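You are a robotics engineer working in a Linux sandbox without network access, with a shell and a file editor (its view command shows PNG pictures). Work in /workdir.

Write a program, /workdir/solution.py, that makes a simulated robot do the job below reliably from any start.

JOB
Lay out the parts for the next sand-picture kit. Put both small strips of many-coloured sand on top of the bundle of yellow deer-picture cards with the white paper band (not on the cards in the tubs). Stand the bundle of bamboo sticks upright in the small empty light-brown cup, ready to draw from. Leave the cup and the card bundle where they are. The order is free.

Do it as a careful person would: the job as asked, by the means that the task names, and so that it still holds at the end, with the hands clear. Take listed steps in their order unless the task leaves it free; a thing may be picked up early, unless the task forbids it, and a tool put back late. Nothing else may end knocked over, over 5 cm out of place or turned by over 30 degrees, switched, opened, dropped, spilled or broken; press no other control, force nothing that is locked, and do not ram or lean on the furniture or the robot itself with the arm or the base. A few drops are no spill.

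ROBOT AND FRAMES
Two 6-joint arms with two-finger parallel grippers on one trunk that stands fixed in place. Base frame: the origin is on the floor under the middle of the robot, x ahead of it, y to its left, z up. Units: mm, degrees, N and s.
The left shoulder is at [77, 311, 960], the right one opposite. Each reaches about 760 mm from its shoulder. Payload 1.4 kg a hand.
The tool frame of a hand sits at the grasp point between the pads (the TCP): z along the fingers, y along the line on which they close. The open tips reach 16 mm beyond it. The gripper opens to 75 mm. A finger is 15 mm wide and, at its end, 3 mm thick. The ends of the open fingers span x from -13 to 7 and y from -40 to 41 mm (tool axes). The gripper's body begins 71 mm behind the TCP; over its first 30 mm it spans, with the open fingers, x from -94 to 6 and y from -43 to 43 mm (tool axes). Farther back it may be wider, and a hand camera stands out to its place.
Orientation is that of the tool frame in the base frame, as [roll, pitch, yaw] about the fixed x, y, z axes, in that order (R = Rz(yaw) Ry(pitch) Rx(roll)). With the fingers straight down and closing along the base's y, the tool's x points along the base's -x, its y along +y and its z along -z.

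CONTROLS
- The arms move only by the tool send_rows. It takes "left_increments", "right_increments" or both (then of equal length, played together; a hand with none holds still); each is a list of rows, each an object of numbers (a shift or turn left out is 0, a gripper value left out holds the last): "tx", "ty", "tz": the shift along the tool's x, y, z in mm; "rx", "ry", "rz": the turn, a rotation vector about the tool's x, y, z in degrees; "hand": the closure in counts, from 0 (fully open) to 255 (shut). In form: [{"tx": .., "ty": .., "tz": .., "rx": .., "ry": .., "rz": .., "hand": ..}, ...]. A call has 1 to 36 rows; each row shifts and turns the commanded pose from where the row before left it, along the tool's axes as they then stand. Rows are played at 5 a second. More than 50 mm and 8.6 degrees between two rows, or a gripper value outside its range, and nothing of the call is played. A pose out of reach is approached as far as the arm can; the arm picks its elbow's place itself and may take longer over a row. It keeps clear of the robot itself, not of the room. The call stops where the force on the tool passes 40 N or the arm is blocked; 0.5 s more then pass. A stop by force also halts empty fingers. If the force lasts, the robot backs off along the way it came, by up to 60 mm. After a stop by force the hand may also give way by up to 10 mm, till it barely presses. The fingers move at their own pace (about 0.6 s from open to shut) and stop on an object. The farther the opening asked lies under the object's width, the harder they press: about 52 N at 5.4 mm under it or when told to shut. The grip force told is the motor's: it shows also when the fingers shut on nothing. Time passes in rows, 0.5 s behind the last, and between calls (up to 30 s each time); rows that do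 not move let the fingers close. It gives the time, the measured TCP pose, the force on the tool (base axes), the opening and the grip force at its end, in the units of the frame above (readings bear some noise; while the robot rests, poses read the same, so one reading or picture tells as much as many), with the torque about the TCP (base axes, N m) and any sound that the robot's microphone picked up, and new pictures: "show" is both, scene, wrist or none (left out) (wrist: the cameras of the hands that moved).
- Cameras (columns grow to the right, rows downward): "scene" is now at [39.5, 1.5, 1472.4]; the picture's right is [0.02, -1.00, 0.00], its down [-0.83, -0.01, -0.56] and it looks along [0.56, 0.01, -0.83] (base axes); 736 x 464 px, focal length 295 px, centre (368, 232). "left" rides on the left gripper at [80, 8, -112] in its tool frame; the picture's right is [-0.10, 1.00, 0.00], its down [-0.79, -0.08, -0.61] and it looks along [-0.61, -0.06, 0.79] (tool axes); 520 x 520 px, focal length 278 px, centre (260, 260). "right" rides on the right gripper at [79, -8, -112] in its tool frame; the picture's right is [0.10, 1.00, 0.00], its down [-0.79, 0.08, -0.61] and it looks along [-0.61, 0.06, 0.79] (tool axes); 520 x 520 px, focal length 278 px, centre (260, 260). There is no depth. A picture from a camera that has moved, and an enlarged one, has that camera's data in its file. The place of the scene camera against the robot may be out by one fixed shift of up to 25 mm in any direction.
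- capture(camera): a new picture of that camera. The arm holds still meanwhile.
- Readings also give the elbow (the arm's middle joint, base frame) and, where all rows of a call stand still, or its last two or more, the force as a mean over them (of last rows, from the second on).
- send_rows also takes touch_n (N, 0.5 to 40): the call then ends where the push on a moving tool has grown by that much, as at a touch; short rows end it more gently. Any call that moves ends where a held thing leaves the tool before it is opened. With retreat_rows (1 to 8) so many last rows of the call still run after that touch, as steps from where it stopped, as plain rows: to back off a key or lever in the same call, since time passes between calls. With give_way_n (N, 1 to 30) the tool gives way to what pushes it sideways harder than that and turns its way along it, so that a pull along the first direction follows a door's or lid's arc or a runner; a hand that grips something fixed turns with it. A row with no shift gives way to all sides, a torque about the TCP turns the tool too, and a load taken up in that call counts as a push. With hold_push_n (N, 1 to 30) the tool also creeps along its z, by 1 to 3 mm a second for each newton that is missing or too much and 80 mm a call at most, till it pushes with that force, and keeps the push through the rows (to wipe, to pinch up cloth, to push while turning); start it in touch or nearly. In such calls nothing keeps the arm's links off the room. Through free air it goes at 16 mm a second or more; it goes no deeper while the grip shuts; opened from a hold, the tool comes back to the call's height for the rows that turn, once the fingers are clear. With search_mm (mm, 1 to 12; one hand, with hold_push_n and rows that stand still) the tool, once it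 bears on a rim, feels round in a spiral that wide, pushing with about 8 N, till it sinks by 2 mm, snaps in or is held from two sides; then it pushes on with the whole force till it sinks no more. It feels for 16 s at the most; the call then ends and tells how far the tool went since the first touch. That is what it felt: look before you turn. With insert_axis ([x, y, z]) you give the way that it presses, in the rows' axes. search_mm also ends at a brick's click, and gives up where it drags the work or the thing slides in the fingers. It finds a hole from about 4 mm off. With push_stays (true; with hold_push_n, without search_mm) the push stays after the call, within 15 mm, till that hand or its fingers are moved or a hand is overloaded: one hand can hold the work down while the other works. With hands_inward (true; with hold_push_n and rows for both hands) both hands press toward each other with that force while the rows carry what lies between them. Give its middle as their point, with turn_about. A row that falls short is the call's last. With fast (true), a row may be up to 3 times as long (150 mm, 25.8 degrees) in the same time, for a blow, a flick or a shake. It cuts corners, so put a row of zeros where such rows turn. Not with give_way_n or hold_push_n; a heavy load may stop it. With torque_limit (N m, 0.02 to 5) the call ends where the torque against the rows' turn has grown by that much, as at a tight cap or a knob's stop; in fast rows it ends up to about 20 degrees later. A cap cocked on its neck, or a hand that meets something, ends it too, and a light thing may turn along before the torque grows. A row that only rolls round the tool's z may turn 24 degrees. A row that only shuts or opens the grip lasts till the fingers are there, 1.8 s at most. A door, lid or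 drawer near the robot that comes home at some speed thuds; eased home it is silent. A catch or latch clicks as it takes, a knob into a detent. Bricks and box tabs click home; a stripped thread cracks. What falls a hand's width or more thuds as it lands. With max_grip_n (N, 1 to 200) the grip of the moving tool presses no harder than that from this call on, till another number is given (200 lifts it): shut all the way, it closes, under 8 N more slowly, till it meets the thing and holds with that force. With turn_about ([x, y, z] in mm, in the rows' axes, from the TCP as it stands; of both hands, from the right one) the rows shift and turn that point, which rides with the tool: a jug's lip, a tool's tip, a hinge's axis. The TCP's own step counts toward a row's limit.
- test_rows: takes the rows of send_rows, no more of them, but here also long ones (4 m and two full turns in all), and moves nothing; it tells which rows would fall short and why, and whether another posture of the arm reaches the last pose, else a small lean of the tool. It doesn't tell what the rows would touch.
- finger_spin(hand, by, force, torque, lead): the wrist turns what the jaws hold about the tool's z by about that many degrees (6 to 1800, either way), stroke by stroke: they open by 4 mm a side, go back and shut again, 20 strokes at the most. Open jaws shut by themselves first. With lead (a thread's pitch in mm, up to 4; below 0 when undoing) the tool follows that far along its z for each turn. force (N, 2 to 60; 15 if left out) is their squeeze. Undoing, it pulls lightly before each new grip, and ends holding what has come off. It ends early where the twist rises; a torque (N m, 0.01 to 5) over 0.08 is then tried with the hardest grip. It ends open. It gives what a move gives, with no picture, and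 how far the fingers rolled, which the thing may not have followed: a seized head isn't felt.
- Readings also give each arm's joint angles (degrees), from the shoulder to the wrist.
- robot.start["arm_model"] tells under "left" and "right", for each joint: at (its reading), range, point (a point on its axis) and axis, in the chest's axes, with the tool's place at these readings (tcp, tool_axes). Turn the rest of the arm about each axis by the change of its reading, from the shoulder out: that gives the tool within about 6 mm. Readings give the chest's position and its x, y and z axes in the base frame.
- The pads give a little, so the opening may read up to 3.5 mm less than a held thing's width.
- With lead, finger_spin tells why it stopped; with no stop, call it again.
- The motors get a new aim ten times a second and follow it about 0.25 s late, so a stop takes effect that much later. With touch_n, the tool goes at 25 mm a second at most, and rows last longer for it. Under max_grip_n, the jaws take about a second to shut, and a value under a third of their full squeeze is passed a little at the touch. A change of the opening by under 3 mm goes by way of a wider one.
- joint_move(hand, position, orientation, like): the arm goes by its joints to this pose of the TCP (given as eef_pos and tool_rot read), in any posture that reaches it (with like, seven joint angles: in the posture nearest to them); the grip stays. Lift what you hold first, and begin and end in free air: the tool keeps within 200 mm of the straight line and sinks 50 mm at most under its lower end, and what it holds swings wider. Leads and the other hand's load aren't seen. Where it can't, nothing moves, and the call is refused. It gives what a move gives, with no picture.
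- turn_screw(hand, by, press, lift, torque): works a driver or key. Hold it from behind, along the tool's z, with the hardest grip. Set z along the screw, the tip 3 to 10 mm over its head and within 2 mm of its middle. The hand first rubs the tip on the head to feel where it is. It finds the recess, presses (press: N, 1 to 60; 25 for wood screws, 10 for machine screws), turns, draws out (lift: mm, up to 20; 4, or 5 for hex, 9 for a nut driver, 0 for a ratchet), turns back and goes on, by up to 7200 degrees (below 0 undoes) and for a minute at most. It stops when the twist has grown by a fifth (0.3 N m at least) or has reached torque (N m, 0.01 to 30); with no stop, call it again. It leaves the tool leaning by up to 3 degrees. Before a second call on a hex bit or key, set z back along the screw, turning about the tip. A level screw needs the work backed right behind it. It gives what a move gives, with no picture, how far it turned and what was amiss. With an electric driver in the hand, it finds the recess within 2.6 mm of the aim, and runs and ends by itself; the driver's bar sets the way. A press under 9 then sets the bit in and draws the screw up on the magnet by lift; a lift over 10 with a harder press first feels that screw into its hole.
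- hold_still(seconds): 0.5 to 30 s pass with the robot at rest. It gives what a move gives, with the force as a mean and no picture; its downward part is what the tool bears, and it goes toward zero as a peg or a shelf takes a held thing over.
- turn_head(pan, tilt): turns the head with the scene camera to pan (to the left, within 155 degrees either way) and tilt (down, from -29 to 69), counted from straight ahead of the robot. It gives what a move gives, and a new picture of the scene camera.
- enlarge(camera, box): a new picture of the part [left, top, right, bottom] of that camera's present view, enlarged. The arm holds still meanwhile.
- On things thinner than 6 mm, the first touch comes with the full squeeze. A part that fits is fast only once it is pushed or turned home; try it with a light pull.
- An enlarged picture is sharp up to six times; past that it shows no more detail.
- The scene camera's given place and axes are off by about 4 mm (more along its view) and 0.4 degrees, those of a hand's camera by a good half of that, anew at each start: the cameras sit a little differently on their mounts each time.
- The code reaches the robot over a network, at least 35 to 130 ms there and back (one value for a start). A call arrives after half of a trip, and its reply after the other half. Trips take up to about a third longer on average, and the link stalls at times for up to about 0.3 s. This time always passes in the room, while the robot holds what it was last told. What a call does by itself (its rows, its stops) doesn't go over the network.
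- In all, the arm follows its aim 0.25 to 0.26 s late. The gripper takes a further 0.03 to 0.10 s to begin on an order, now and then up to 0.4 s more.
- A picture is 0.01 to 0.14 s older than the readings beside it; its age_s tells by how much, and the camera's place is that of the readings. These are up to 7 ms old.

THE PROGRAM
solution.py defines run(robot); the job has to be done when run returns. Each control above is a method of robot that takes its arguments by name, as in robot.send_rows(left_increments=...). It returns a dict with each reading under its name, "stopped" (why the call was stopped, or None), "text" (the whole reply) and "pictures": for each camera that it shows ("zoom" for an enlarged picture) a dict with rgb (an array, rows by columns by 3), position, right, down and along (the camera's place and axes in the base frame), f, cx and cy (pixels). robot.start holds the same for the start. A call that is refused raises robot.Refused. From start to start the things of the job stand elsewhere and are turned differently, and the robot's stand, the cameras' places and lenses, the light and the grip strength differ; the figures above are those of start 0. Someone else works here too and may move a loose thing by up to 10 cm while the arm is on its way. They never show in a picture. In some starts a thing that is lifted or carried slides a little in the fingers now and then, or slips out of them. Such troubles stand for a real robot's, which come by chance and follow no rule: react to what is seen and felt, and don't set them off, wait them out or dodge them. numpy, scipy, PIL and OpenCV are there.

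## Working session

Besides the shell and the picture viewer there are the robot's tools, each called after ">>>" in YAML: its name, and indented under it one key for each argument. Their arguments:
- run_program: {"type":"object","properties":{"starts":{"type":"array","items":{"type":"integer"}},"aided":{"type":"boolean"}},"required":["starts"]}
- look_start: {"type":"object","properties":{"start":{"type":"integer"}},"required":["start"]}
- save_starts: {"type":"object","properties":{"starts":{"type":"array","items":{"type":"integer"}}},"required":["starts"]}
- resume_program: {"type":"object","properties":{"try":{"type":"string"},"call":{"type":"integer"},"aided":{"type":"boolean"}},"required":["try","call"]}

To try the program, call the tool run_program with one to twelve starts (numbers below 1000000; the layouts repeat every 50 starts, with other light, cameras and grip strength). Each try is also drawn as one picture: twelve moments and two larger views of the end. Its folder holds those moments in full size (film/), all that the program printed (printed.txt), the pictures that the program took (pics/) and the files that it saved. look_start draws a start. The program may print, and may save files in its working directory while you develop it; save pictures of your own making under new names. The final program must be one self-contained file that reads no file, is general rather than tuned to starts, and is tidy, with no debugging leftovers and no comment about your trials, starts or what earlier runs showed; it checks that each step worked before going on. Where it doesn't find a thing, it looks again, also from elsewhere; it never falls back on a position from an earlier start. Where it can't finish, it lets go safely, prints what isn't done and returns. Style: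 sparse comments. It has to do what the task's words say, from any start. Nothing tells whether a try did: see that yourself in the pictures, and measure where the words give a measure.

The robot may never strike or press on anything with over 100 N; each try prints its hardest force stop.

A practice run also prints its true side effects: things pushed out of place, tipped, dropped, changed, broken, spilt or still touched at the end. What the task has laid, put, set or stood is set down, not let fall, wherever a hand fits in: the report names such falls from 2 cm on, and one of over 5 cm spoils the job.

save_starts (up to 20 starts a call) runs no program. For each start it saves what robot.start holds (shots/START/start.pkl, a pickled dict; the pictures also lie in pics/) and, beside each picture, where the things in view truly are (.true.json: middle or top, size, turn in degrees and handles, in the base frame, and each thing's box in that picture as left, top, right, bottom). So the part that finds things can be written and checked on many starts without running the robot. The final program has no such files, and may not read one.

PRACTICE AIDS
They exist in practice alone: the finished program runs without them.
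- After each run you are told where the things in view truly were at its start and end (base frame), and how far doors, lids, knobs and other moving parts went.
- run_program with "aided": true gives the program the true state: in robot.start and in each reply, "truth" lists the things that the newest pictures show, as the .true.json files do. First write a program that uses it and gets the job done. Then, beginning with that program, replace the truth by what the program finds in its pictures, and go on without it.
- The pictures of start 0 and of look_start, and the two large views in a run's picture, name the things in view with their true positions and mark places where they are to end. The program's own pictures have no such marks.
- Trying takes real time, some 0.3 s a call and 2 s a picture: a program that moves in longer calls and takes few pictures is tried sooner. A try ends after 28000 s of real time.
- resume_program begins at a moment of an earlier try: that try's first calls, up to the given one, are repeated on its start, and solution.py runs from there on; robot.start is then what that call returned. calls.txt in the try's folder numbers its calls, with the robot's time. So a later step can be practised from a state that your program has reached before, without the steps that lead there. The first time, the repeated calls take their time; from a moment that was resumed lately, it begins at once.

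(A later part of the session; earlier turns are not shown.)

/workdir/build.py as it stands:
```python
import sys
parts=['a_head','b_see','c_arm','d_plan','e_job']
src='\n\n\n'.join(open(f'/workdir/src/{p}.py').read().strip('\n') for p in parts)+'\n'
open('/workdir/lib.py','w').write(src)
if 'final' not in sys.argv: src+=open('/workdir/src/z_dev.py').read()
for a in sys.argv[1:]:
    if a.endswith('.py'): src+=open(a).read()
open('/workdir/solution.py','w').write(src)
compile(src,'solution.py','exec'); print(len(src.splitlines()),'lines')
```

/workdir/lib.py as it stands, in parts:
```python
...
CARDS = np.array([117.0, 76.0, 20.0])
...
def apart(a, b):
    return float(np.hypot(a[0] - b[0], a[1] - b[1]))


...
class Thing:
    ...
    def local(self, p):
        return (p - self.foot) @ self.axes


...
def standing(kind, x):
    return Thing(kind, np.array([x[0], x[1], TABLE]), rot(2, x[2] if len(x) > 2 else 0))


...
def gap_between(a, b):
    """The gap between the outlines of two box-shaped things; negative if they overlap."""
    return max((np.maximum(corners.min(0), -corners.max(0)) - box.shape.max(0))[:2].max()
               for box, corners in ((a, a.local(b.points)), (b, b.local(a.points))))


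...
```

View /workdir/v/m.png

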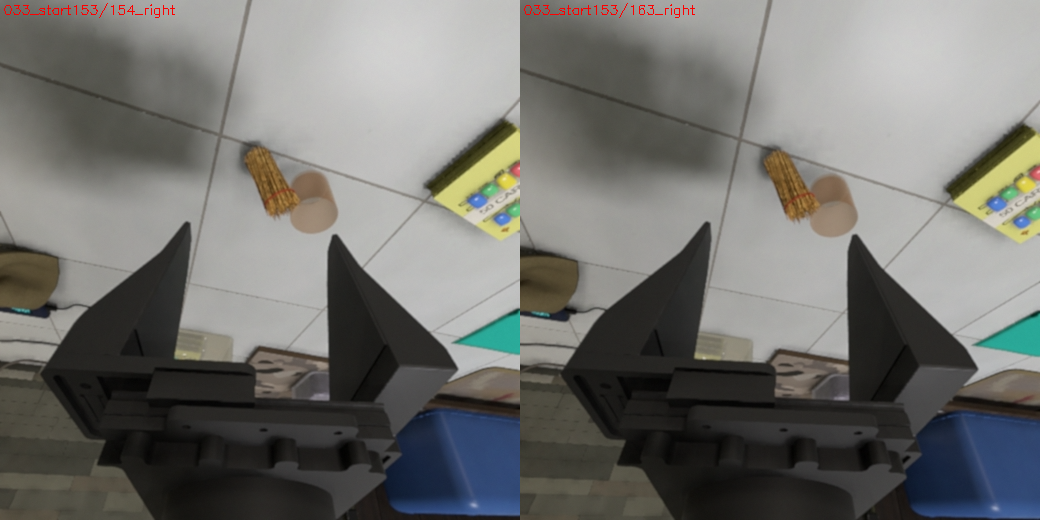

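```bash
cd /workdir && python3 build.py final && cmp solution.py lib.py && grep -nE "open\(|pickle|truth|INJECT|dev only|log\(\"|print\(" solution.py; awk 'length>120' solution.py; grep -nE "^\s*#" solution.py; md5sum solution.py; sed -n '/^def raking/,/^    def check_goal/p' solution.py | sed -n '1,45p;108,185p'
```

```text
1528 lines
1516:                print(f"Trying again: {setback}.")
1522:            print(f"Not done: a {NAMES[kind]} was not found.")
1524:            print(f"Not done: a {NAMES[thing.kind]} is not in its place.")
24:# Round things as (height, radius) pairs.
38:# How far each joint trails its command through friction, and the travel over which that builds up.
664:# A finger's back edge and thickness at each tool z, and balls (x, y, z, radius) for the rest of the hand.
1100:# A strip this far out is first drawn nearer, unless it can be taken in a way that costs no more than this.
1203:        # If it cannot be stood up in one go, it is first laid where a hand can come at its top end.
1380:            # An arm's reach is known exactly only once it has taken a picture.
1416:        # From here a lying bundle may show only its end.
1423:            # A strip is so flat that the fingertips have to rest on what it lies on.
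0064896d3bc1a758fbca3b0880069b25  solution.py
def raking(strip, angle, skew, lean, roll):
    """The pose whose shut fingertips, turned sideways for more reach, stand behind a long side of the strip."""
    heading = strip.heading + angle + skew
    R = rot(2, heading) @ rot(1, 180 - lean) @ rot(2, roll)
    point = strip.foot + (STRIP[1] / 2 + 9 + abs(skew) / 6) * level(heading)
    return Pose(point - R @ [-2.5, -3 * np.sign(roll), TIP], R)


def plan_rake(arm, strip):
    """The way to stand behind a far strip and the shift that draws it nearer, or None."""
    least, choice, outward = np.inf, None, level(heading_of(strip.foot - SHOULDER[arm.side]))
    for angle, skew, lean, roll in product((90, 270), (0, -15, 15, -30, 30), range(28, 57, 4), (90, -90)):
        pose = raking(strip, angle, skew, lean, roll)
        leeway = min(arm.leeway(pose), arm.leeway(pose.shifted(18)))
        for length in (70, 45, 25) if leeway > 0 else ():
            shift = -length * level(strip.heading + angle + skew)
            cost = (lean / 25) ** 2 + abs(skew) / 10 + max(8 - leeway, 0) / 4 + shift @ outward / 15
            if cost < least:
                poses = [Pose(pose.p + t * shift, pose.R) for t in np.linspace(0, 1, 6)]
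                room = min(arm.clearance(on_way, 0, [strip], pose.grips(strip)) for on_way in poses)
                if room > 4 and (cost := cost + max(22 - room, 0) / 6) < least:
                    least, choice = cost, ((angle, skew, lean, roll), shift)
    return choice


def overlook(arm, point, heading):
    """A pose from which the hand camera sees the point, as nearly as possible at that heading."""
    ways = product(range(-20, 41, 10), range(-180, 180, 20))
    for lean, angle in sorted(ways, key=lambda way: max(2 * way[0], -30 * way[0]) + abs(way[1])):
        R = rot(2, heading + angle) @ rot(1, 180 - lean)
        pose = Pose(point - R @ [-20, 0, 150], R)
        if arm.leeway(pose) > 4 and arm.clearance(pose, OPEN, floor=True) > 25:
            return pose
    raise Setback(f"the {arm.side} hand cannot look there")


class Job:
    ROUNDS, ATTEMPTS = 16, 6

    def __init__(self, robot):
        self.link, self.scene = Link(robot), Scene()
        self.arms = [Arm(self.link, side, self.scene) for side in SHOULDER]
        self.attempts = []

    def head_view(self):
        """Update the thing from a hand view; if only the head has seen it time after time, go by that."""
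        others = [s for s in self.scene.strips if s is not thing]
        seen = find_strips(view, self.scene.cards) if thing.kind == "strip" else [find_sticks(view, thing)]
        seen = [t for t in seen if t is not None and all(apart(t.foot, s.foot) > 12 for s in others)]
        found = min(seen, key=lambda t: apart(t.foot, thing.foot), default=None)
        if found and apart(found.foot, thing.foot) < within and angle_between(found.axes, thing.axes) <= angle:
            thing.foot, thing.axes = found.foot, found.axes
            self.scene.seat_sticks()
        elif self.tries(thing, 15) < 3:
            raise Setback(f"the {NAMES[thing.kind]} is not where it was")

    def goal_slots(self, thing):
        if thing.kind == "strip":
            return card_slots(self.arms, thing)
        return cup_slots(self.scene.cup) if thing.upright else []

    def choose(self, arms, thing, slots):
        """(arm, grasp, slots) for going straight to the goal, or else to a spot nearer to it."""
        if choice := plan(arms, thing, slots):
            return *choice, slots
        slots = counter_slots(self.arms, thing, self.scene.goal_of(thing).foot)
        return *(plan(arms, thing, slots) or (None, None)), slots

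    def bring(self, thing):
        slots = self.goal_slots(thing)
        arm, grasp, _ = self.choose(self.arms, thing, slots)
        if arm is None:
            # An arm's reach is known exactly only once it has taken a picture.
            arm = min(self.arms, key=lambda a: apart(SHOULDER[a.side], thing.foot) + 100 * a.aligned)
        self.calibrate(arm, thing.foot)
        arm.aim = grasp and grasp.pose(thing)
        self.find_again(self.look_at(arm, thing.middle, grasp and thing.heading + grasp.turn), thing, 130, 180)
        _, grasp, slots = self.choose([arm], thing, slots if thing.upright else [])
        far = apart(SHOULDER[arm.side], thing.foot) > FAR
        doubtful = grasp is None or (far and grasp.cost > SURE_GRASP and self.tries(thing, 20) < 3)
        if thing.kind == "strip" and doubtful and (rake := plan_rake(arm, thing)):
            self.draw_nearer(arm, thing, *rake)
        elif grasp is not None:
            self.take(arm, thing, grasp)
            self.put(arm, slots)
        else:
            raise Setback(f"the {arm.side} hand cannot take the {NAMES[thing.kind]}")

    def draw_nearer(self, arm, strip, way, shift):
        """Rake a strip along the counter with the shut fingertips."""
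        arm.set_opening(0)
        arm.travel(arm.above(raking(strip, *way), 40, 0))
        self.find_again(arm.look(), strip, 14, 14)
        pose = raking(strip, *way)
        arm.settle(pose.shifted(16), 2, 3)
        arm.touch_down(pose)
        rest = arm.pose.shifted(-4)
        for t in np.linspace(0, 1, 6)[1:]:
            arm.line(Pose(rest.p + t * shift, rest.R))
        arm.lift(36)
        arm.aim = None

    def take(self, arm, thing, grasp):
        scene = self.scene
        height = approach_height(thing, None)
        arm.aim = grasp.pose(thing)
        arm.travel(arm.above(arm.aim, height + 24, OPEN))
        view = arm.look()
        # From here a lying bundle may show only its end.
        if thing.upright:
            self.find_again(view, thing, 14, 14)
        pose = grasp.pose(thing)
        arm.set_opening(grasp.opening)
        arm.settle(pose.shifted(height), 2, 3)
        if thing.kind == "strip":
            # A strip is so flat that the fingertips have to rest on what it lies on.
            arm.touch_down(pose)
        elif arm.lower(pose) < 7:
            arm.settle(pose)
        if arm.pose.p[2] - pose.p[2] > 3.5:
            raise Setback(f"the fingers did not get down beside the {NAMES[thing.kind]}")
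        if not arm.grip(15 if thing.kind == "strip" else 20, grasp.width - 8, grasp.width + 5):
            raise Setback(f"the fingers missed the {NAMES[thing.kind]}")
```

>>> run_program:
  starts: [30,31,32,33,34,35,36,37,38,39]

```text
start 30: the program ran to its end; ended at 156 s after 99 calls; force stops 0; side effects: none; picture: runs/034_start30/film.png
truly, at the start (base frame, mm): sand strip middle [462.0, 241.0, 763.0], turned -156.0 degrees; card bundle middle [368.0, 15.0, 770.0], turned 31.0 degrees; sand strip middle [498.0, -46.0, 763.0], turned -140.0 degrees; stick bundle middle [445.0, -268.0, 792.0], turned -159.0 degrees; stick cup top [330.0, -187.0, 764.0], turned -173.0 degrees; stick cup middle [330.0, -187.0, 784.0], turned -173.0 degrees; top stock drawer middle [440.0, -170.0, 614.0], slid to 0.0 (shut 0.0, open 475.0)
truly, at the end (base frame, mm): sand strip middle [380.0, 25.0, 783.0], turned 121.0 degrees; card bundle middle [368.0, 15.0, 770.0], turned 31.0 degrees; sand strip middle [345.0, -2.0, 783.0], turned -58.0 degrees; stick bundle middle [328.0, -187.0, 796.0], turned -128.0 degrees; stick cup top [330.0, -187.0, 764.0], turned -173.0 degrees
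truly, parts that move: top stock drawer slides from 0 (shut) to 475 (open) mm: 0 at the start, 0 to 0 on the way, 0 at the end; second stock drawer slides from 0 (shut) to 475 (open) mm: 0 at the start, 0 to 0 on the way, 0 at the end

start 31: the program ran to its end; ended at 146 s after 98 calls; force stops 0; side effects: none; picture: runs/034_start31/film.png
truly, at the start (base frame, mm): sand strip middle [482.0, 9.0, 763.0], turned 178.0 degrees; card bundle middle [342.0, -99.0, 770.0], turned 25.0 degrees; sand strip middle [577.0, -77.0, 763.0], turned -100.0 degrees; stick bundle middle [395.0, -384.0, 792.0], turned -65.0 degrees; stick cup top [455.0, -248.0, 764.0], turned -46.0 degrees; stick cup middle [455.0, -248.0, 784.0], turned -46.0 degrees; green mat middle [548.0, 436.0, 761.0]
truly, at the end (base frame, mm): sand strip middle [316.0, -110.0, 783.0], turned 115.0 degrees; card bundle middle [342.0, -99.0, 770.0], turned 25.0 degrees; sand strip middle [355.0, -92.0, 783.0], turned -65.0 degrees; stick bundle middle [454.0, -247.0, 796.0], turned -35.0 degrees; stick cup top [455.0, -248.0, 764.0], turned -46.0 degrees

start 32: the program ran to its end; ended at 155 s after 100 calls; force stops 0; side effects: none; picture: runs/034_start32/film.png
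truly, at the start (base frame, mm): sand strip middle [495.0, 51.0, 763.0], turned 47.0 degrees; card bundle middle [417.0, -92.0, 770.0], turned 149.0 degrees; sand strip middle [567.0, 25.0, 763.0], turned -13.0 degrees; stick bundle middle [447.0, -282.0, 792.0], turned -8.0 degrees; stick cup top [410.0, -198.0, 764.0], turned -7.0 degrees; stick cup middle [410.0, -198.0, 784.0], turned -7.0 degrees; green mat middle [548.0, 436.0, 761.0]; small usb plug middle [396.0, 727.0, 763.0], turned -30.0 degrees
truly, at the end (base frame, mm): sand strip middle [406.0, -82.0, 783.0], turned 59.0 degrees; card bundle middle [417.0, -92.0, 770.0], turned 149.0 degrees; sand strip middle [440.0, -106.0, 783.0], turned 59.0 degrees; stick bundle middle [409.0, -198.0, 796.0], turned 7.0 degrees; stick cup top [410.0, -198.0, 764.0], turned -7.0 degrees

start 33: the program ran to its end; ended at 143 s after 96 calls; force stops 0; side effects: none; picture: runs/034_start33/film.png
truly, at the start (base frame, mm): sand strip middle [480.0, 213.0, 763.0], turned -45.0 degrees; card bundle middle [395.0, 84.0, 770.0], turned 81.0 degrees; sand strip middle [485.0, -148.0, 763.0], turned 21.0 degrees; stick bundle middle [406.0, -302.0, 792.0], turned -156.0 degrees; stick cup top [376.0, -110.0, 764.0], turned -140.0 degrees; stick cup middle [376.0, -110.0, 784.0], turned -140.0 degrees; green mat middle [548.0, 486.0, 761.0]; small usb plug middle [396.0, 777.0, 763.0], turned -30.0 degrees
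truly, at the end (base frame, mm): sand strip middle [395.0, 114.0, 783.0], turned -8.0 degrees; card bundle middle [395.0, 84.0, 770.0], turned 81.0 degrees; sand strip middle [388.0, 70.0, 783.0], turned -9.0 degrees; stick bundle middle [375.0, -111.0, 796.0], turned -171.0 degrees; stick cup top [376.0, -110.0, 764.0], turned -140.0 degrees

start 34: the program ran to its end; ended at 238 s after 144 calls; force stops 0; side effects: none; picture: runs/034_start34/film.png
truly, at the start (base frame, mm): sand strip middle [460.0, 24.0, 763.0], turned -109.0 degrees; card bundle middle [326.0, 97.0, 770.0], turned -101.0 degrees; sand strip middle [662.0, -86.0, 763.0], turned 68.0 degrees; stick bundle middle [369.0, -215.0, 792.0], turned 136.0 degrees; stick cup top [335.0, -100.0, 764.0], turned 34.0 degrees; stick cup middle [335.0, -100.0, 784.0], turned 34.0 degrees; top stock drawer middle [440.0, -170.0, 614.0], slid to 0.0 (shut 0.0, open 475.0)
truly, at the end (base frame, mm): sand strip middle [327.0, 128.0, 783.0], turned -11.0 degrees; card bundle middle [326.0, 97.0, 770.0], turned -101.0 degrees; sand strip middle [317.0, 76.0, 783.0], turned 124.0 degrees; stick bundle middle [334.0, -100.0, 796.0], turned 151.0 degrees; stick cup top [335.0, -100.0, 764.0], turned 34.0 degrees
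truly, parts that move: top stock drawer slides from 0 (shut) to 475 (open) mm: 0 at the start, 0 to 0 on the way, 0 at the end
Trying again: the sand strip slipped out of the fingers.

start 35: the program ran to its end; ended at 148 s after 93 calls; force stops 0; side effects: none; picture: runs/034_start35/film.png
truly, at the start (base frame, mm): sand strip middle [537.0, 241.0, 763.0], turned 169.0 degrees; card bundle middle [300.0, 144.0, 770.0], turned 180.0 degrees; sand strip middle [548.0, 102.0, 763.0], turned 176.0 degrees; stick bundle middle [286.0, -148.0, 792.0], turned -154.0 degrees; stick cup top [289.0, -39.0, 764.0], turned -84.0 degrees; stick cup middle [289.0, -39.0, 784.0], turned -84.0 degrees; green mat middle [548.0, 486.0, 761.0]
truly, at the end (base frame, mm): sand strip middle [313.0, 145.0, 783.0], turned 90.0 degrees; card bundle middle [300.0, 144.0, 770.0], turned 180.0 degrees; sand strip middle [272.0, 146.0, 783.0], turned 89.0 degrees; stick bundle middle [288.0, -38.0, 796.0], turned -139.0 degrees; stick cup top [289.0, -39.0, 764.0], turned -84.0 degrees

start 36: the program ran to its end; ended at 153 s after 94 calls; force stops 0; side effects: none; picture: runs/034_start36/film.png
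truly, at the start (base frame, mm): sand strip middle [613.0, 231.0, 763.0], turned 44.0 degrees; card bundle middle [416.0, -121.0, 770.0], turned 60.0 degrees; sand strip middle [560.0, 46.0, 763.0], turned 125.0 degrees; stick bundle middle [420.0, -254.0, 792.0], turned 8.0 degrees; stick cup top [309.0, -231.0, 764.0], turned 32.0 degrees; stick cup middle [309.0, -231.0, 784.0], turned 32.0 degrees; green mat middle [548.0, 486.0, 761.0]; small usb plug middle [396.0, 777.0, 763.0], turned -30.0 degrees
truly, at the end (base frame, mm): sand strip middle [405.0, -137.0, 783.0], turned -30.0 degrees; card bundle middle [416.0, -121.0, 770.0], turned 60.0 degrees; sand strip middle [427.0, -101.0, 783.0], turned 149.0 degrees; stick bundle middle [308.0, -230.0, 796.0], turned 8.0 degrees; stick cup top [309.0, -231.0, 764.0], turned 32.0 degrees

start 37: the program ran to its end; ended at 150 s after 96 calls; force stops 0; side effects: none; picture: runs/034_start37/film.png
truly, at the start (base frame, mm): sand strip middle [632.0, 90.0, 763.0], turned 154.0 degrees; card bundle middle [466.0, 142.0, 770.0], turned -43.0 degrees; sand strip middle [665.0, -87.0, 763.0], turned 45.0 degrees; stick bundle middle [404.0, -377.0, 792.0], turned 69.0 degrees; stick cup top [496.0, -173.0, 764.0], turned 31.0 degrees; stick cup middle [496.0, -173.0, 784.0], turned 31.0 degrees; green mat middle [598.0, 436.0, 761.0]; small usb plug middle [446.0, 727.0, 763.0], turned -30.0 degrees; top stock drawer middle [490.0, -170.0, 614.0], slid to 0.0 (shut 0.0, open 475.0)
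truly, at the end (base frame, mm): sand strip middle [444.0, 149.0, 783.0], turned -133.0 degrees; card bundle middle [466.0, 142.0, 770.0], turned -43.0 degrees; sand strip middle [483.0, 122.0, 783.0], turned 47.0 degrees; stick bundle middle [494.0, -172.0, 796.0], turned 99.0 degrees; stick cup top [496.0, -173.0, 764.0], turned 31.0 degrees
truly, parts that move: top stock drawer slides from 0 (shut) to 475 (open) mm: 0 at the start, 0 to 0 on the way, 0 at the end; second stock drawer slides from 0 (shut) to 475 (open) mm: 0 at the start, 0 to 0 on the way, 0 at the end

start 38: the program ran to its end; ended at 172 s after 109 calls; force stops 0; side effects: none; picture: runs/034_start38/film.png
truly, at the start (base frame, mm): sand strip middle [368.0, 283.0, 763.0], turned -45.0 degrees; card bundle middle [383.0, 23.0, 770.0], turned -36.0 degrees; sand strip middle [462.0, 293.0, 763.0], turned -168.0 degrees; stick bundle middle [586.0, -202.0, 792.0], turned 37.0 degrees; stick cup top [511.0, 48.0, 764.0], turned 69.0 degrees; stick cup middle [511.0, 48.0, 784.0], turned 69.0 degrees; green mat middle [291.0, 554.0, 761.0]
truly, at the end (base frame, mm): sand strip middle [363.0, 39.0, 783.0], turned -126.0 degrees; card bundle middle [383.0, 24.0, 770.0], turned -36.0 degrees; sand strip middle [401.0, 14.0, 783.0], turned 54.0 degrees; stick bundle middle [512.0, 46.0, 796.0], turned 72.0 degrees; stick cup top [511.0, 48.0, 764.0], turned 69.0 degrees; green mat middle [291.0, 554.0, 761.0]
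truly, parts that move: top stock drawer slides from 0 (shut) to 475 (open) mm: 0 at the start, 0 to 0 on the way, 0 at the end; second stock drawer slides from 0 (shut) to 475 (open) mm: 0 at the start, 0 to 0 on the way, 0 at the end

start 39: the program ran to its end; ended at 149 s after 93 calls; force stops 0; side effects: none; picture: runs/034_start39/film.png
truly, at the start (base frame, mm): sand strip middle [606.0, 181.0, 763.0], turned -91.0 degrees; card bundle middle [448.0, 127.0, 770.0], turned 74.0 degrees; sand strip middle [614.0, 96.0, 763.0], turned 126.0 degrees; stick bundle middle [418.0, -312.0, 792.0], turned -44.0 degrees; stick cup top [464.0, -71.0, 764.0], turned -147.0 degrees; stick cup middle [464.0, -71.0, 784.0], turned -147.0 degrees
truly, at the end (base frame, mm): sand strip middle [441.0, 100.0, 783.0], turned 165.0 degrees; card bundle middle [448.0, 127.0, 770.0], turned 74.0 degrees; sand strip middle [453.0, 140.0, 783.0], turned 163.0 degrees; stick bundle middle [461.0, -73.0, 796.0], turned -14.0 degrees; stick cup top [464.0, -71.0, 764.0], turned -147.0 degrees
truly, parts that move: top stock drawer slides from 0 (shut) to 475 (open) mm: 0 at the start, 0 to 0 on the way, 0 at the end; second stock drawer slides from 0 (shut) to 475 (open) mm: 0 at the start, 0 to 0 on the way, 0 at the end
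```

```bash
cd /workdir && cat > t40.py <<'E'
from lib import *
D={30:((368,15,31),(380,25,121),(345,-2,-58),(328,-187),(330,-187)),
31:((342,-99,25),(316,-110,115),(355,-92,-65),(454,-247),(455,-248)),
32:((417,-92,149),(406,-82,59),(440,-106,59),(409,-198),(410,-198)),
33:((395,84,81),(395,114,-8),(388,70,-9),(375,-111),(376,-110)),
34:((326,97,-101),(327,128,-11),(317,76,124),(334,-100),(335,-100)),
35:((300,144,180),(313,145,90),(272,146,89),(288,-38),(289,-39)),
36:((416,-121,60),(405,-137,-30),(427,-101,149),(308,-230),(309,-231)),
37:((466,142,-43),(444,149,-133),(483,122,47),(494,-172),(496,-173)),
38:((383,24,-36),(363,39,-126),(401,14,54),(512,46),(511,48)),
39:((448,127,74),(441,100,165),(453,140,163),(461,-73),(464,-71))}
for k,(c,a,b,s,u) in D.items():
    C=standing('cards',c); A,B=standing('strip',a),standing('strip',b)
    m=[(CARDS[:2]/2-abs(C.local(t.points)[:,:2])).min() for t in (A,B)]
    print(k,'margin to card edge %.0f %.0f, gap %.0f, sticks off cup %.1f'%(*m,gap_between(A,B),apart(s,u)))
E
python3 t40.py; ls runs/034_start34 runs/034_start34/film; cat runs/034_start34/calls.txt | cut -c1-150 | sed -n 62,112p
python3 - <<'E'
import cv2,numpy as np
ims=[]
for k in range(30,40):
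    im=cv2.imread(f'/workdir/runs/034_start{k}/film.png')[720:900,200:480]
    im=cv2.resize(im,None,fx=1.4,fy=1.4,interpolation=cv2.INTER_CUBIC); cv2.putText(im,str(k),(4,18),0,0.6,(0,0,255),2); ims.append(im)
ims+= [ims[0]*0]*2
cv2.imwrite('/workdir/v/m.png',np.vstack([np.hstack(ims[i:i+4]) for i in (0,4,8)]))
E
```

```text
30 margin to card edge 9 8, gap 21, sticks off cup 2.0
31 margin to card edge 10 10, gap 20, sticks off cup 1.4
32 margin to card edge 8 11, gap 19, sticks off cup 1.0
33 margin to card edge 6 6, gap 21, sticks off cup 1.4
34 margin to card edge 6 6, gap 14, sticks off cup 1.0
35 margin to card edge 10 9, gap 18, sticks off cup 1.4
36 margin to card edge 9 10, gap 19, sticks off cup 1.4
37 margin to card edge 1 8, gap 24, sticks off cup 2.2
38 margin to card edge 11 9, gap 22, sticks off cup 2.2
39 margin to card edge 10 10, gap 18, sticks off cup 3.6
runs/034_start34:
calls.txt
film
film.png
pics
printed.txt
solution.py

runs/034_start34/film:
00_0s.png
01_17s.png
02_35s.png
03_55s.png
04_77s.png
05_96s.png
06_116s.png
07_138s.png
08_163s.png
09_187s.png
10_220s.png
11_238s.png
62 109.9 s send_rows
63 111.7 s send_rows
64 112.5 s send_rows
65 116.1 s send_rows
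66 117.6 s send_rows
67 118.8 s send_rows
68 119.6 s send_rows
69 120.5 s send_rows
70 121.3 s send_rows
71 122.1 s send_rows
72 123.3 s send_rows
73 125.5 s send_rows
74 126.3 s send_rows
75 128.3 s send_rows
76 129.8 s send_rows
77 130.6 s send_rows
78 132.3 s send_rows
79 133.7 s send_rows
80 134.5 s send_rows
81 135.4 s send_rows
82 136.4 s send_rows
83 138.1 s send_rows
84 142.4 s send_rows
85 143.4 s turn_head
86 143.6 s enlarge
87 143.7 s enlarge
88 143.8 s enlarge
89 143.9 s enlarge
90 152.0 s send_rows
91 152.8 s send_rows
92 159.0 s send_rows
93 162.6 s send_rows
94 163.4 s send_rows
95 165.2 s send_rows
96 166.6 s send_rows
97 167.8 s send_rows
98 168.6 s send_rows
99 169.4 s send_rows
100 170.5 s send_rows
101 172.1 s send_rows
102 173.5 s send_rows
103 174.9 s send_rows
104 176.3 s send_rows
105 177.7 s send_rows
106 179.6 s send_rows
107 185.5 s send_rows
108 186.6 s turn_head
109 186.8 s enlarge
110 186.8 s enlarge
111 187.0 s enlarge
112 187.1 s enlarge
```

View /workdir/runs/034_start34/film.png

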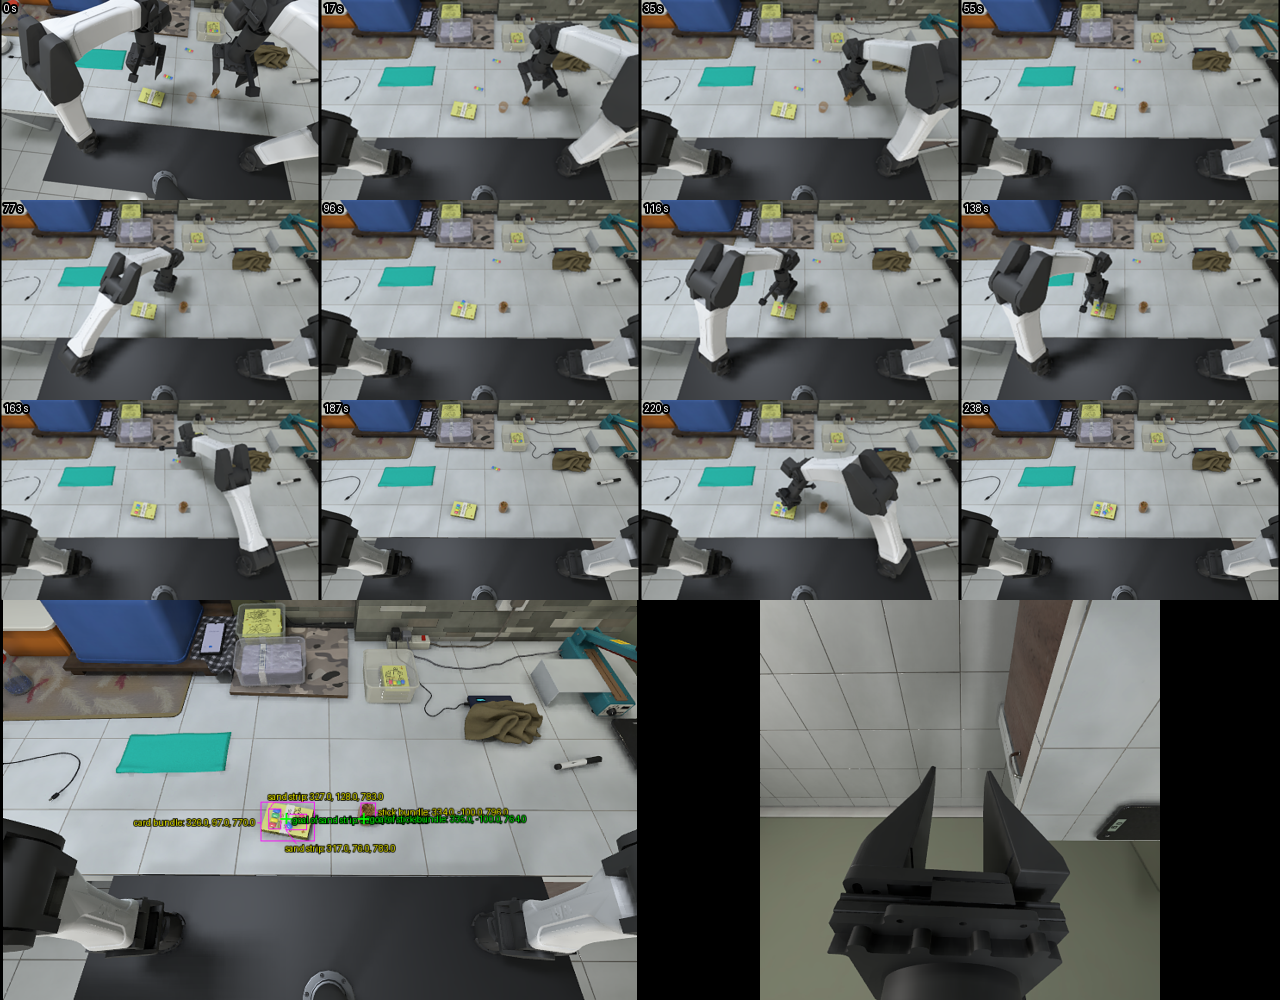

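View /workdir/v/m.png

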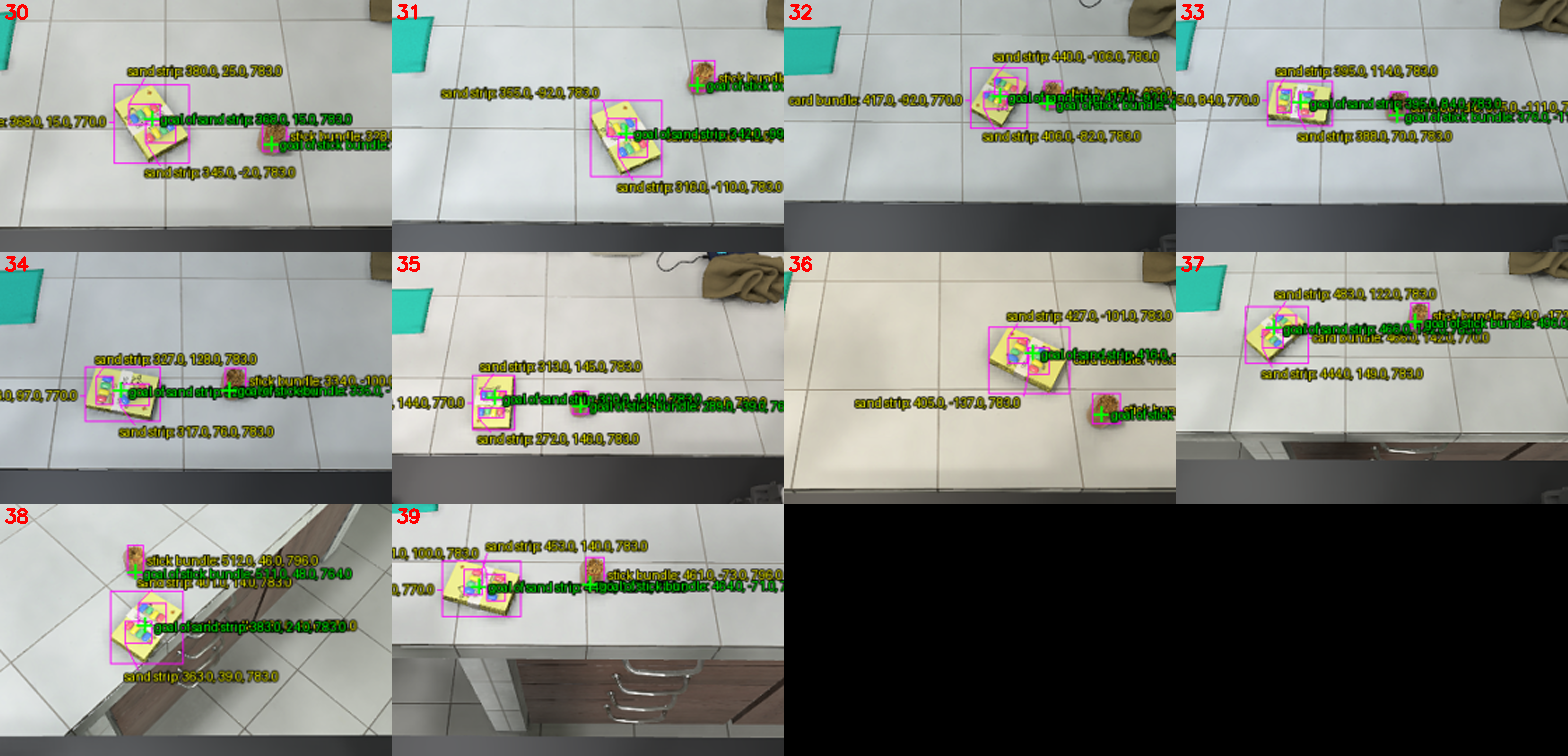

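>>> run_program:
  starts: [40,41,42,43,44,45,46,47,48,49]

```text
start 40: the program ran to its end; ended at 154 s after 97 calls; force stops 0; side effects: none; picture: runs/035_start40/film.png
truly, at the start (base frame, mm): sand strip middle [633.0, 185.0, 763.0], turned -125.0 degrees; card bundle middle [283.0, 11.0, 770.0], turned 176.0 degrees; sand strip middle [577.0, -77.0, 763.0], turned -25.0 degrees; stick bundle middle [381.0, -237.0, 792.0], turned -121.0 degrees; stick cup top [375.0, -158.0, 764.0], turned -115.0 degrees; stick cup middle [375.0, -158.0, 784.0], turned -115.0 degrees; green mat middle [548.0, 436.0, 761.0]; small usb plug middle [396.0, 727.0, 763.0], turned -30.0 degrees
truly, at the end (base frame, mm): sand strip middle [301.0, 7.0, 783.0], turned 86.0 degrees; card bundle middle [283.0, 11.0, 770.0], turned 176.0 degrees; sand strip middle [255.0, 12.0, 783.0], turned 88.0 degrees; stick bundle middle [371.0, -160.0, 796.0], turned -121.0 degrees; stick cup top [374.0, -158.0, 764.0], turned -115.0 degrees

start 41: the program ran to its end; ended at 285 s after 168 calls; force stops 0; side effects: none; picture: runs/035_start41/film.png
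truly, at the start (base frame, mm): sand strip middle [543.0, 157.0, 763.0], turned 128.0 degrees; card bundle middle [300.0, 3.0, 770.0], turned -171.0 degrees; sand strip middle [673.0, 5.0, 763.0], turned -54.0 degrees; stick bundle middle [430.0, -398.0, 792.0], turned -111.0 degrees; stick cup top [437.0, -86.0, 764.0], turned 95.0 degrees; stick cup middle [437.0, -86.0, 784.0], turned 95.0 degrees; green mat middle [548.0, 486.0, 761.0]; small usb plug middle [396.0, 777.0, 763.0], turned -30.0 degrees
truly, at the end (base frame, mm): sand strip middle [270.0, -1.0, 783.0], turned 98.0 degrees; card bundle middle [300.0, 3.0, 770.0], turned -171.0 degrees; sand strip middle [311.0, 7.0, 783.0], turned -82.0 degrees; stick bundle middle [436.0, -88.0, 796.0], turned -67.0 degrees; stick cup top [437.0, -86.0, 764.0], turned 95.0 degrees
Trying again: the fingers missed the sand strip.

start 42: the program ran to its end; ended at 255 s after 154 calls; force stops 0; side effects: none; picture: runs/035_start42/film.png
truly, at the start (base frame, mm): sand strip middle [595.0, 45.0, 763.0], turned -155.0 degrees; card bundle middle [451.0, -2.0, 770.0], turned -56.0 degrees; sand strip middle [694.0, -39.0, 763.0], turned 91.0 degrees; stick bundle middle [415.0, -525.0, 792.0], turned 90.0 degrees; stick cup top [498.0, -229.0, 764.0], turned -68.0 degrees; stick cup middle [498.0, -229.0, 784.0], turned -68.0 degrees; green mat middle [598.0, 386.0, 761.0]; small usb plug middle [446.0, 677.0, 763.0], turned -30.0 degrees; top stock drawer middle [490.0, -220.0, 614.0], slid to 0.0 (shut 0.0, open 475.0)
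truly, at the end (base frame, mm): sand strip middle [461.0, -21.0, 783.0], turned -147.0 degrees; card bundle middle [451.0, -2.0, 770.0], turned -56.0 degrees; sand strip middle [439.0, 14.0, 783.0], turned 33.0 degrees; stick bundle middle [496.0, -231.0, 796.0], turned 135.0 degrees; stick cup top [498.0, -229.0, 764.0], turned -68.0 degrees
truly, parts that move: top stock drawer slides from 0 (shut) to 475 (open) mm: 0 at the start, 0 to 0 on the way, 0 at the end; second stock drawer slides from 0 (shut) to 475 (open) mm: 0 at the start, 0 to 0 on the way, 0 at the end
Trying again: the left hand cannot take the sand strip.

start 43: the program ran to its end; ended at 153 s after 98 calls; force stops 0; side effects: none; picture: runs/035_start43/film.png
truly, at the start (base frame, mm): sand strip middle [544.0, 245.0, 763.0], turned 100.0 degrees; card bundle middle [314.0, 106.0, 770.0], turned 172.0 degrees; sand strip middle [531.0, 44.0, 763.0], turned 89.0 degrees; stick bundle middle [440.0, -100.0, 792.0], turned 93.0 degrees; stick cup top [354.0, -153.0, 764.0], turned 87.0 degrees; stick cup middle [354.0, -153.0, 784.0], turned 87.0 degrees; small usb plug middle [396.0, 727.0, 763.0], turned -30.0 degrees; green mat middle [548.0, 436.0, 761.0]; top stock drawer middle [440.0, -170.0, 614.0], slid to 0.0 (shut 0.0, open 475.0)
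truly, at the end (base frame, mm): sand strip middle [328.0, 104.0, 783.0], turned 82.0 degrees; card bundle middle [314.0, 106.0, 770.0], turned 172.0 degrees; sand strip middle [284.0, 111.0, 783.0], turned 82.0 degrees; stick bundle middle [353.0, -153.0, 796.0], turned 108.0 degrees; stick cup top [354.0, -153.0, 764.0], turned 87.0 degrees
truly, parts that move: top stock drawer slides from 0 (shut) to 475 (open) mm: 0 at the start, 0 to 0 on the way, 0 at the end

start 44: the program ran to its end; ended at 152 s after 98 calls; force stops 0; side effects: none; picture: runs/035_start44/film.png
truly, at the start (base frame, mm): sand strip middle [609.0, 114.0, 763.0], turned 7.0 degrees; card bundle middle [430.0, -142.0, 770.0], turned -146.0 degrees; sand strip middle [592.0, 50.0, 763.0], turned -50.0 degrees; stick bundle middle [381.0, -393.0, 792.0], turned 55.0 degrees; stick cup top [324.0, -150.0, 764.0], turned 86.0 degrees; stick cup middle [324.0, -150.0, 784.0], turned 86.0 degrees; green mat middle [548.0, 436.0, 761.0]; small usb plug middle [396.0, 727.0, 763.0], turned -30.0 degrees
truly, at the end (base frame, mm): sand strip middle [444.0, -125.0, 783.0], turned -57.0 degrees; card bundle middle [430.0, -142.0, 770.0], turned -146.0 degrees; sand strip middle [409.0, -150.0, 783.0], turned -57.0 degrees; stick bundle middle [323.0, -149.0, 796.0], turned 100.0 degrees; stick cup top [324.0, -150.0, 764.0], turned 86.0 degrees

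start 45: the program ran to its end; ended at 211 s after 107 calls; force stops 0; side effects: none; picture: runs/035_start45/film.png
truly, at the start (base frame, mm): sand strip middle [681.0, 251.0, 763.0], turned 83.0 degrees; card bundle middle [479.0, 174.0, 770.0], turned 60.0 degrees; sand strip middle [775.0, 152.0, 763.0], turned -42.0 degrees; stick bundle middle [443.0, -268.0, 792.0], turned 167.0 degrees; stick cup top [568.0, -134.0, 764.0], turned -58.0 degrees; stick cup middle [568.0, -134.0, 784.0], turned -58.0 degrees
truly, at the end (base frame, mm): sand strip middle [489.0, 197.0, 783.0], turned 149.0 degrees; card bundle middle [479.0, 174.0, 770.0], turned 60.0 degrees; sand strip middle [775.0, 152.0, 763.0], turned -42.0 degrees; stick bundle middle [570.0, -132.0, 796.0], turned -178.0 degrees; stick cup top [568.0, -134.0, 764.0], turned -58.0 degrees
truly, parts that move: top stock drawer slides from 0 (shut) to 475 (open) mm: 0 at the start, 0 to 0 on the way, 0 at the end; second stock drawer slides from 0 (shut) to 475 (open) mm: 0 at the start, 0 to 0 on the way, 0 at the end
Trying again: the sand strip is not where it was.
Not done: a sand strip was not found.

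start 46: the program ran to its end; ended at 151 s after 96 calls; force stops 0; side effects: none; picture: runs/035_start46/film.png
truly, at the start (base frame, mm): sand strip middle [636.0, 289.0, 763.0], turned -91.0 degrees; card bundle middle [467.0, 187.0, 770.0], turned 100.0 degrees; sand strip middle [513.0, 65.0, 763.0], turned -76.0 degrees; stick cup top [508.0, -62.0, 764.0], turned -106.0 degrees; stick cup middle [508.0, -62.0, 784.0], turned -106.0 degrees; small usb plug middle [446.0, 777.0, 763.0], turned -30.0 degrees; green mat middle [598.0, 486.0, 761.0]; top stock drawer middle [490.0, -120.0, 614.0], slid to 0.0 (shut 0.0, open 475.0)
truly, at the end (base frame, mm): sand strip middle [470.0, 176.0, 783.0], turned -170.0 degrees; card bundle middle [467.0, 187.0, 770.0], turned 100.0 degrees; sand strip middle [465.0, 216.0, 783.0], turned 10.0 degrees; stick bundle middle [509.0, -61.0, 796.0], turned -54.0 degrees; stick cup top [508.0, -62.0, 764.0], turned -106.0 degrees
truly, parts that move: top stock drawer slides from 0 (shut) to 475 (open) mm: 0 at the start, 0 to 0 on the way, 0 at the end; second stock drawer slides from 0 (shut) to 475 (open) mm: 0 at the start, 0 to 0 on the way, 0 at the end

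start 47: the program ran to its end; ended at 153 s after 96 calls; force stops 0; side effects: none; picture: runs/035_start47/film.png
truly, at the start (base frame, mm): sand strip middle [331.0, 478.0, 763.0], turned 78.0 degrees; card bundle middle [230.0, 291.0, 770.0], turned -32.0 degrees; sand strip middle [523.0, 360.0, 763.0], turned -6.0 degrees; stick bundle middle [379.0, 16.0, 792.0], turned -77.0 degrees; stick cup top [431.0, 146.0, 764.0], turned -6.0 degrees; stick cup middle [431.0, 146.0, 784.0], turned -6.0 degrees; top stock drawer middle [431.0, 191.0, 614.0], slid to 0.0 (shut 0.0, open 475.0)
truly, at the end (base frame, mm): sand strip middle [226.0, 290.0, 783.0], turned 57.0 degrees; card bundle middle [230.0, 291.0, 770.0], turned -32.0 degrees; sand strip middle [263.0, 271.0, 783.0], turned 58.0 degrees; stick bundle middle [430.0, 146.0, 796.0], turned -56.0 degrees; stick cup top [431.0, 146.0, 764.0], turned -6.0 degrees; green mat middle [79.0, 696.0, 761.0]
truly, parts that move: top stock drawer slides from 0 (shut) to 475 (open) mm: 0 at the start, 0 to 0 on the way, 0 at the end; second stock drawer slides from 0 (shut) to 475 (open) mm: 0 at the start, 0 to 0 on the way, 0 at the end

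start 48: the program ran to its end; ended at 142 s after 97 calls; force stops 0; side effects: none; picture: runs/035_start48/film.png
truly, at the start (base frame, mm): sand strip middle [535.0, 201.0, 763.0], turned 170.0 degrees; card bundle middle [387.0, 33.0, 770.0], turned -148.0 degrees; sand strip middle [593.0, 24.0, 763.0], turned 6.0 degrees; stick bundle middle [386.0, -361.0, 792.0], turned -148.0 degrees; stick cup top [455.0, -193.0, 764.0], turned -177.0 degrees; stick cup middle [455.0, -193.0, 784.0], turned -177.0 degrees; green mat middle [548.0, 436.0, 761.0]; small usb plug middle [396.0, 727.0, 763.0], turned -30.0 degrees
truly, at the end (base frame, mm): sand strip middle [398.0, 43.0, 783.0], turned 122.0 degrees; card bundle middle [387.0, 33.0, 770.0], turned -148.0 degrees; sand strip middle [362.0, 19.0, 783.0], turned -58.0 degrees; stick bundle middle [454.0, -193.0, 796.0], turned -118.0 degrees; stick cup top [455.0, -193.0, 764.0], turned -177.0 degrees

start 49: the program ran to its end; ended at 213 s after 117 calls; force stops 0; side effects: none; picture: runs/035_start49/film.png
truly, at the start (base frame, mm): sand strip middle [708.0, 1.0, 763.0], turned -98.0 degrees; card bundle middle [419.0, -43.0, 770.0], turned -146.0 degrees; sand strip middle [681.0, -146.0, 763.0], turned -153.0 degrees; stick bundle middle [459.0, -539.0, 792.0], turned 0.0 degrees; stick cup top [502.0, -180.0, 764.0], turned 37.0 degrees; stick cup middle [502.0, -180.0, 784.0], turned 37.0 degrees; green mat middle [598.0, 386.0, 761.0]; small usb plug middle [446.0, 677.0, 763.0], turned -30.0 degrees; top stock drawer middle [490.0, -220.0, 614.0], slid to 0.0 (shut 0.0, open 475.0)
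truly, at the end (base frame, mm): sand strip middle [708.0, 1.0, 763.0], turned -98.0 degrees; card bundle middle [419.0, -43.0, 770.0], turned -146.0 degrees; sand strip middle [400.0, -57.0, 783.0], turned -72.0 degrees; stick bundle middle [499.0, -180.0, 796.0], turned 44.0 degrees; stick cup top [502.0, -180.0, 764.0], turned 37.0 degrees
truly, parts that move: top stock drawer slides from 0 (shut) to 475 (open) mm: 0 at the start, 0 to 0 on the way, 0 at the end; second stock drawer slides from 0 (shut) to 475 (open) mm: 0 at the start, 0 to 0 on the way, 0 at the end
Trying again: the left hand cannot take the sand strip.
Trying again: the right hand cannot take the sand strip.
Trying again: the right hand cannot take the sand strip.
Trying again: the right hand cannot take the sand strip.
Trying again: the right hand cannot take the sand strip.
Trying again: the right hand cannot take the sand strip.
Not done: a sand strip is not in its place.
```

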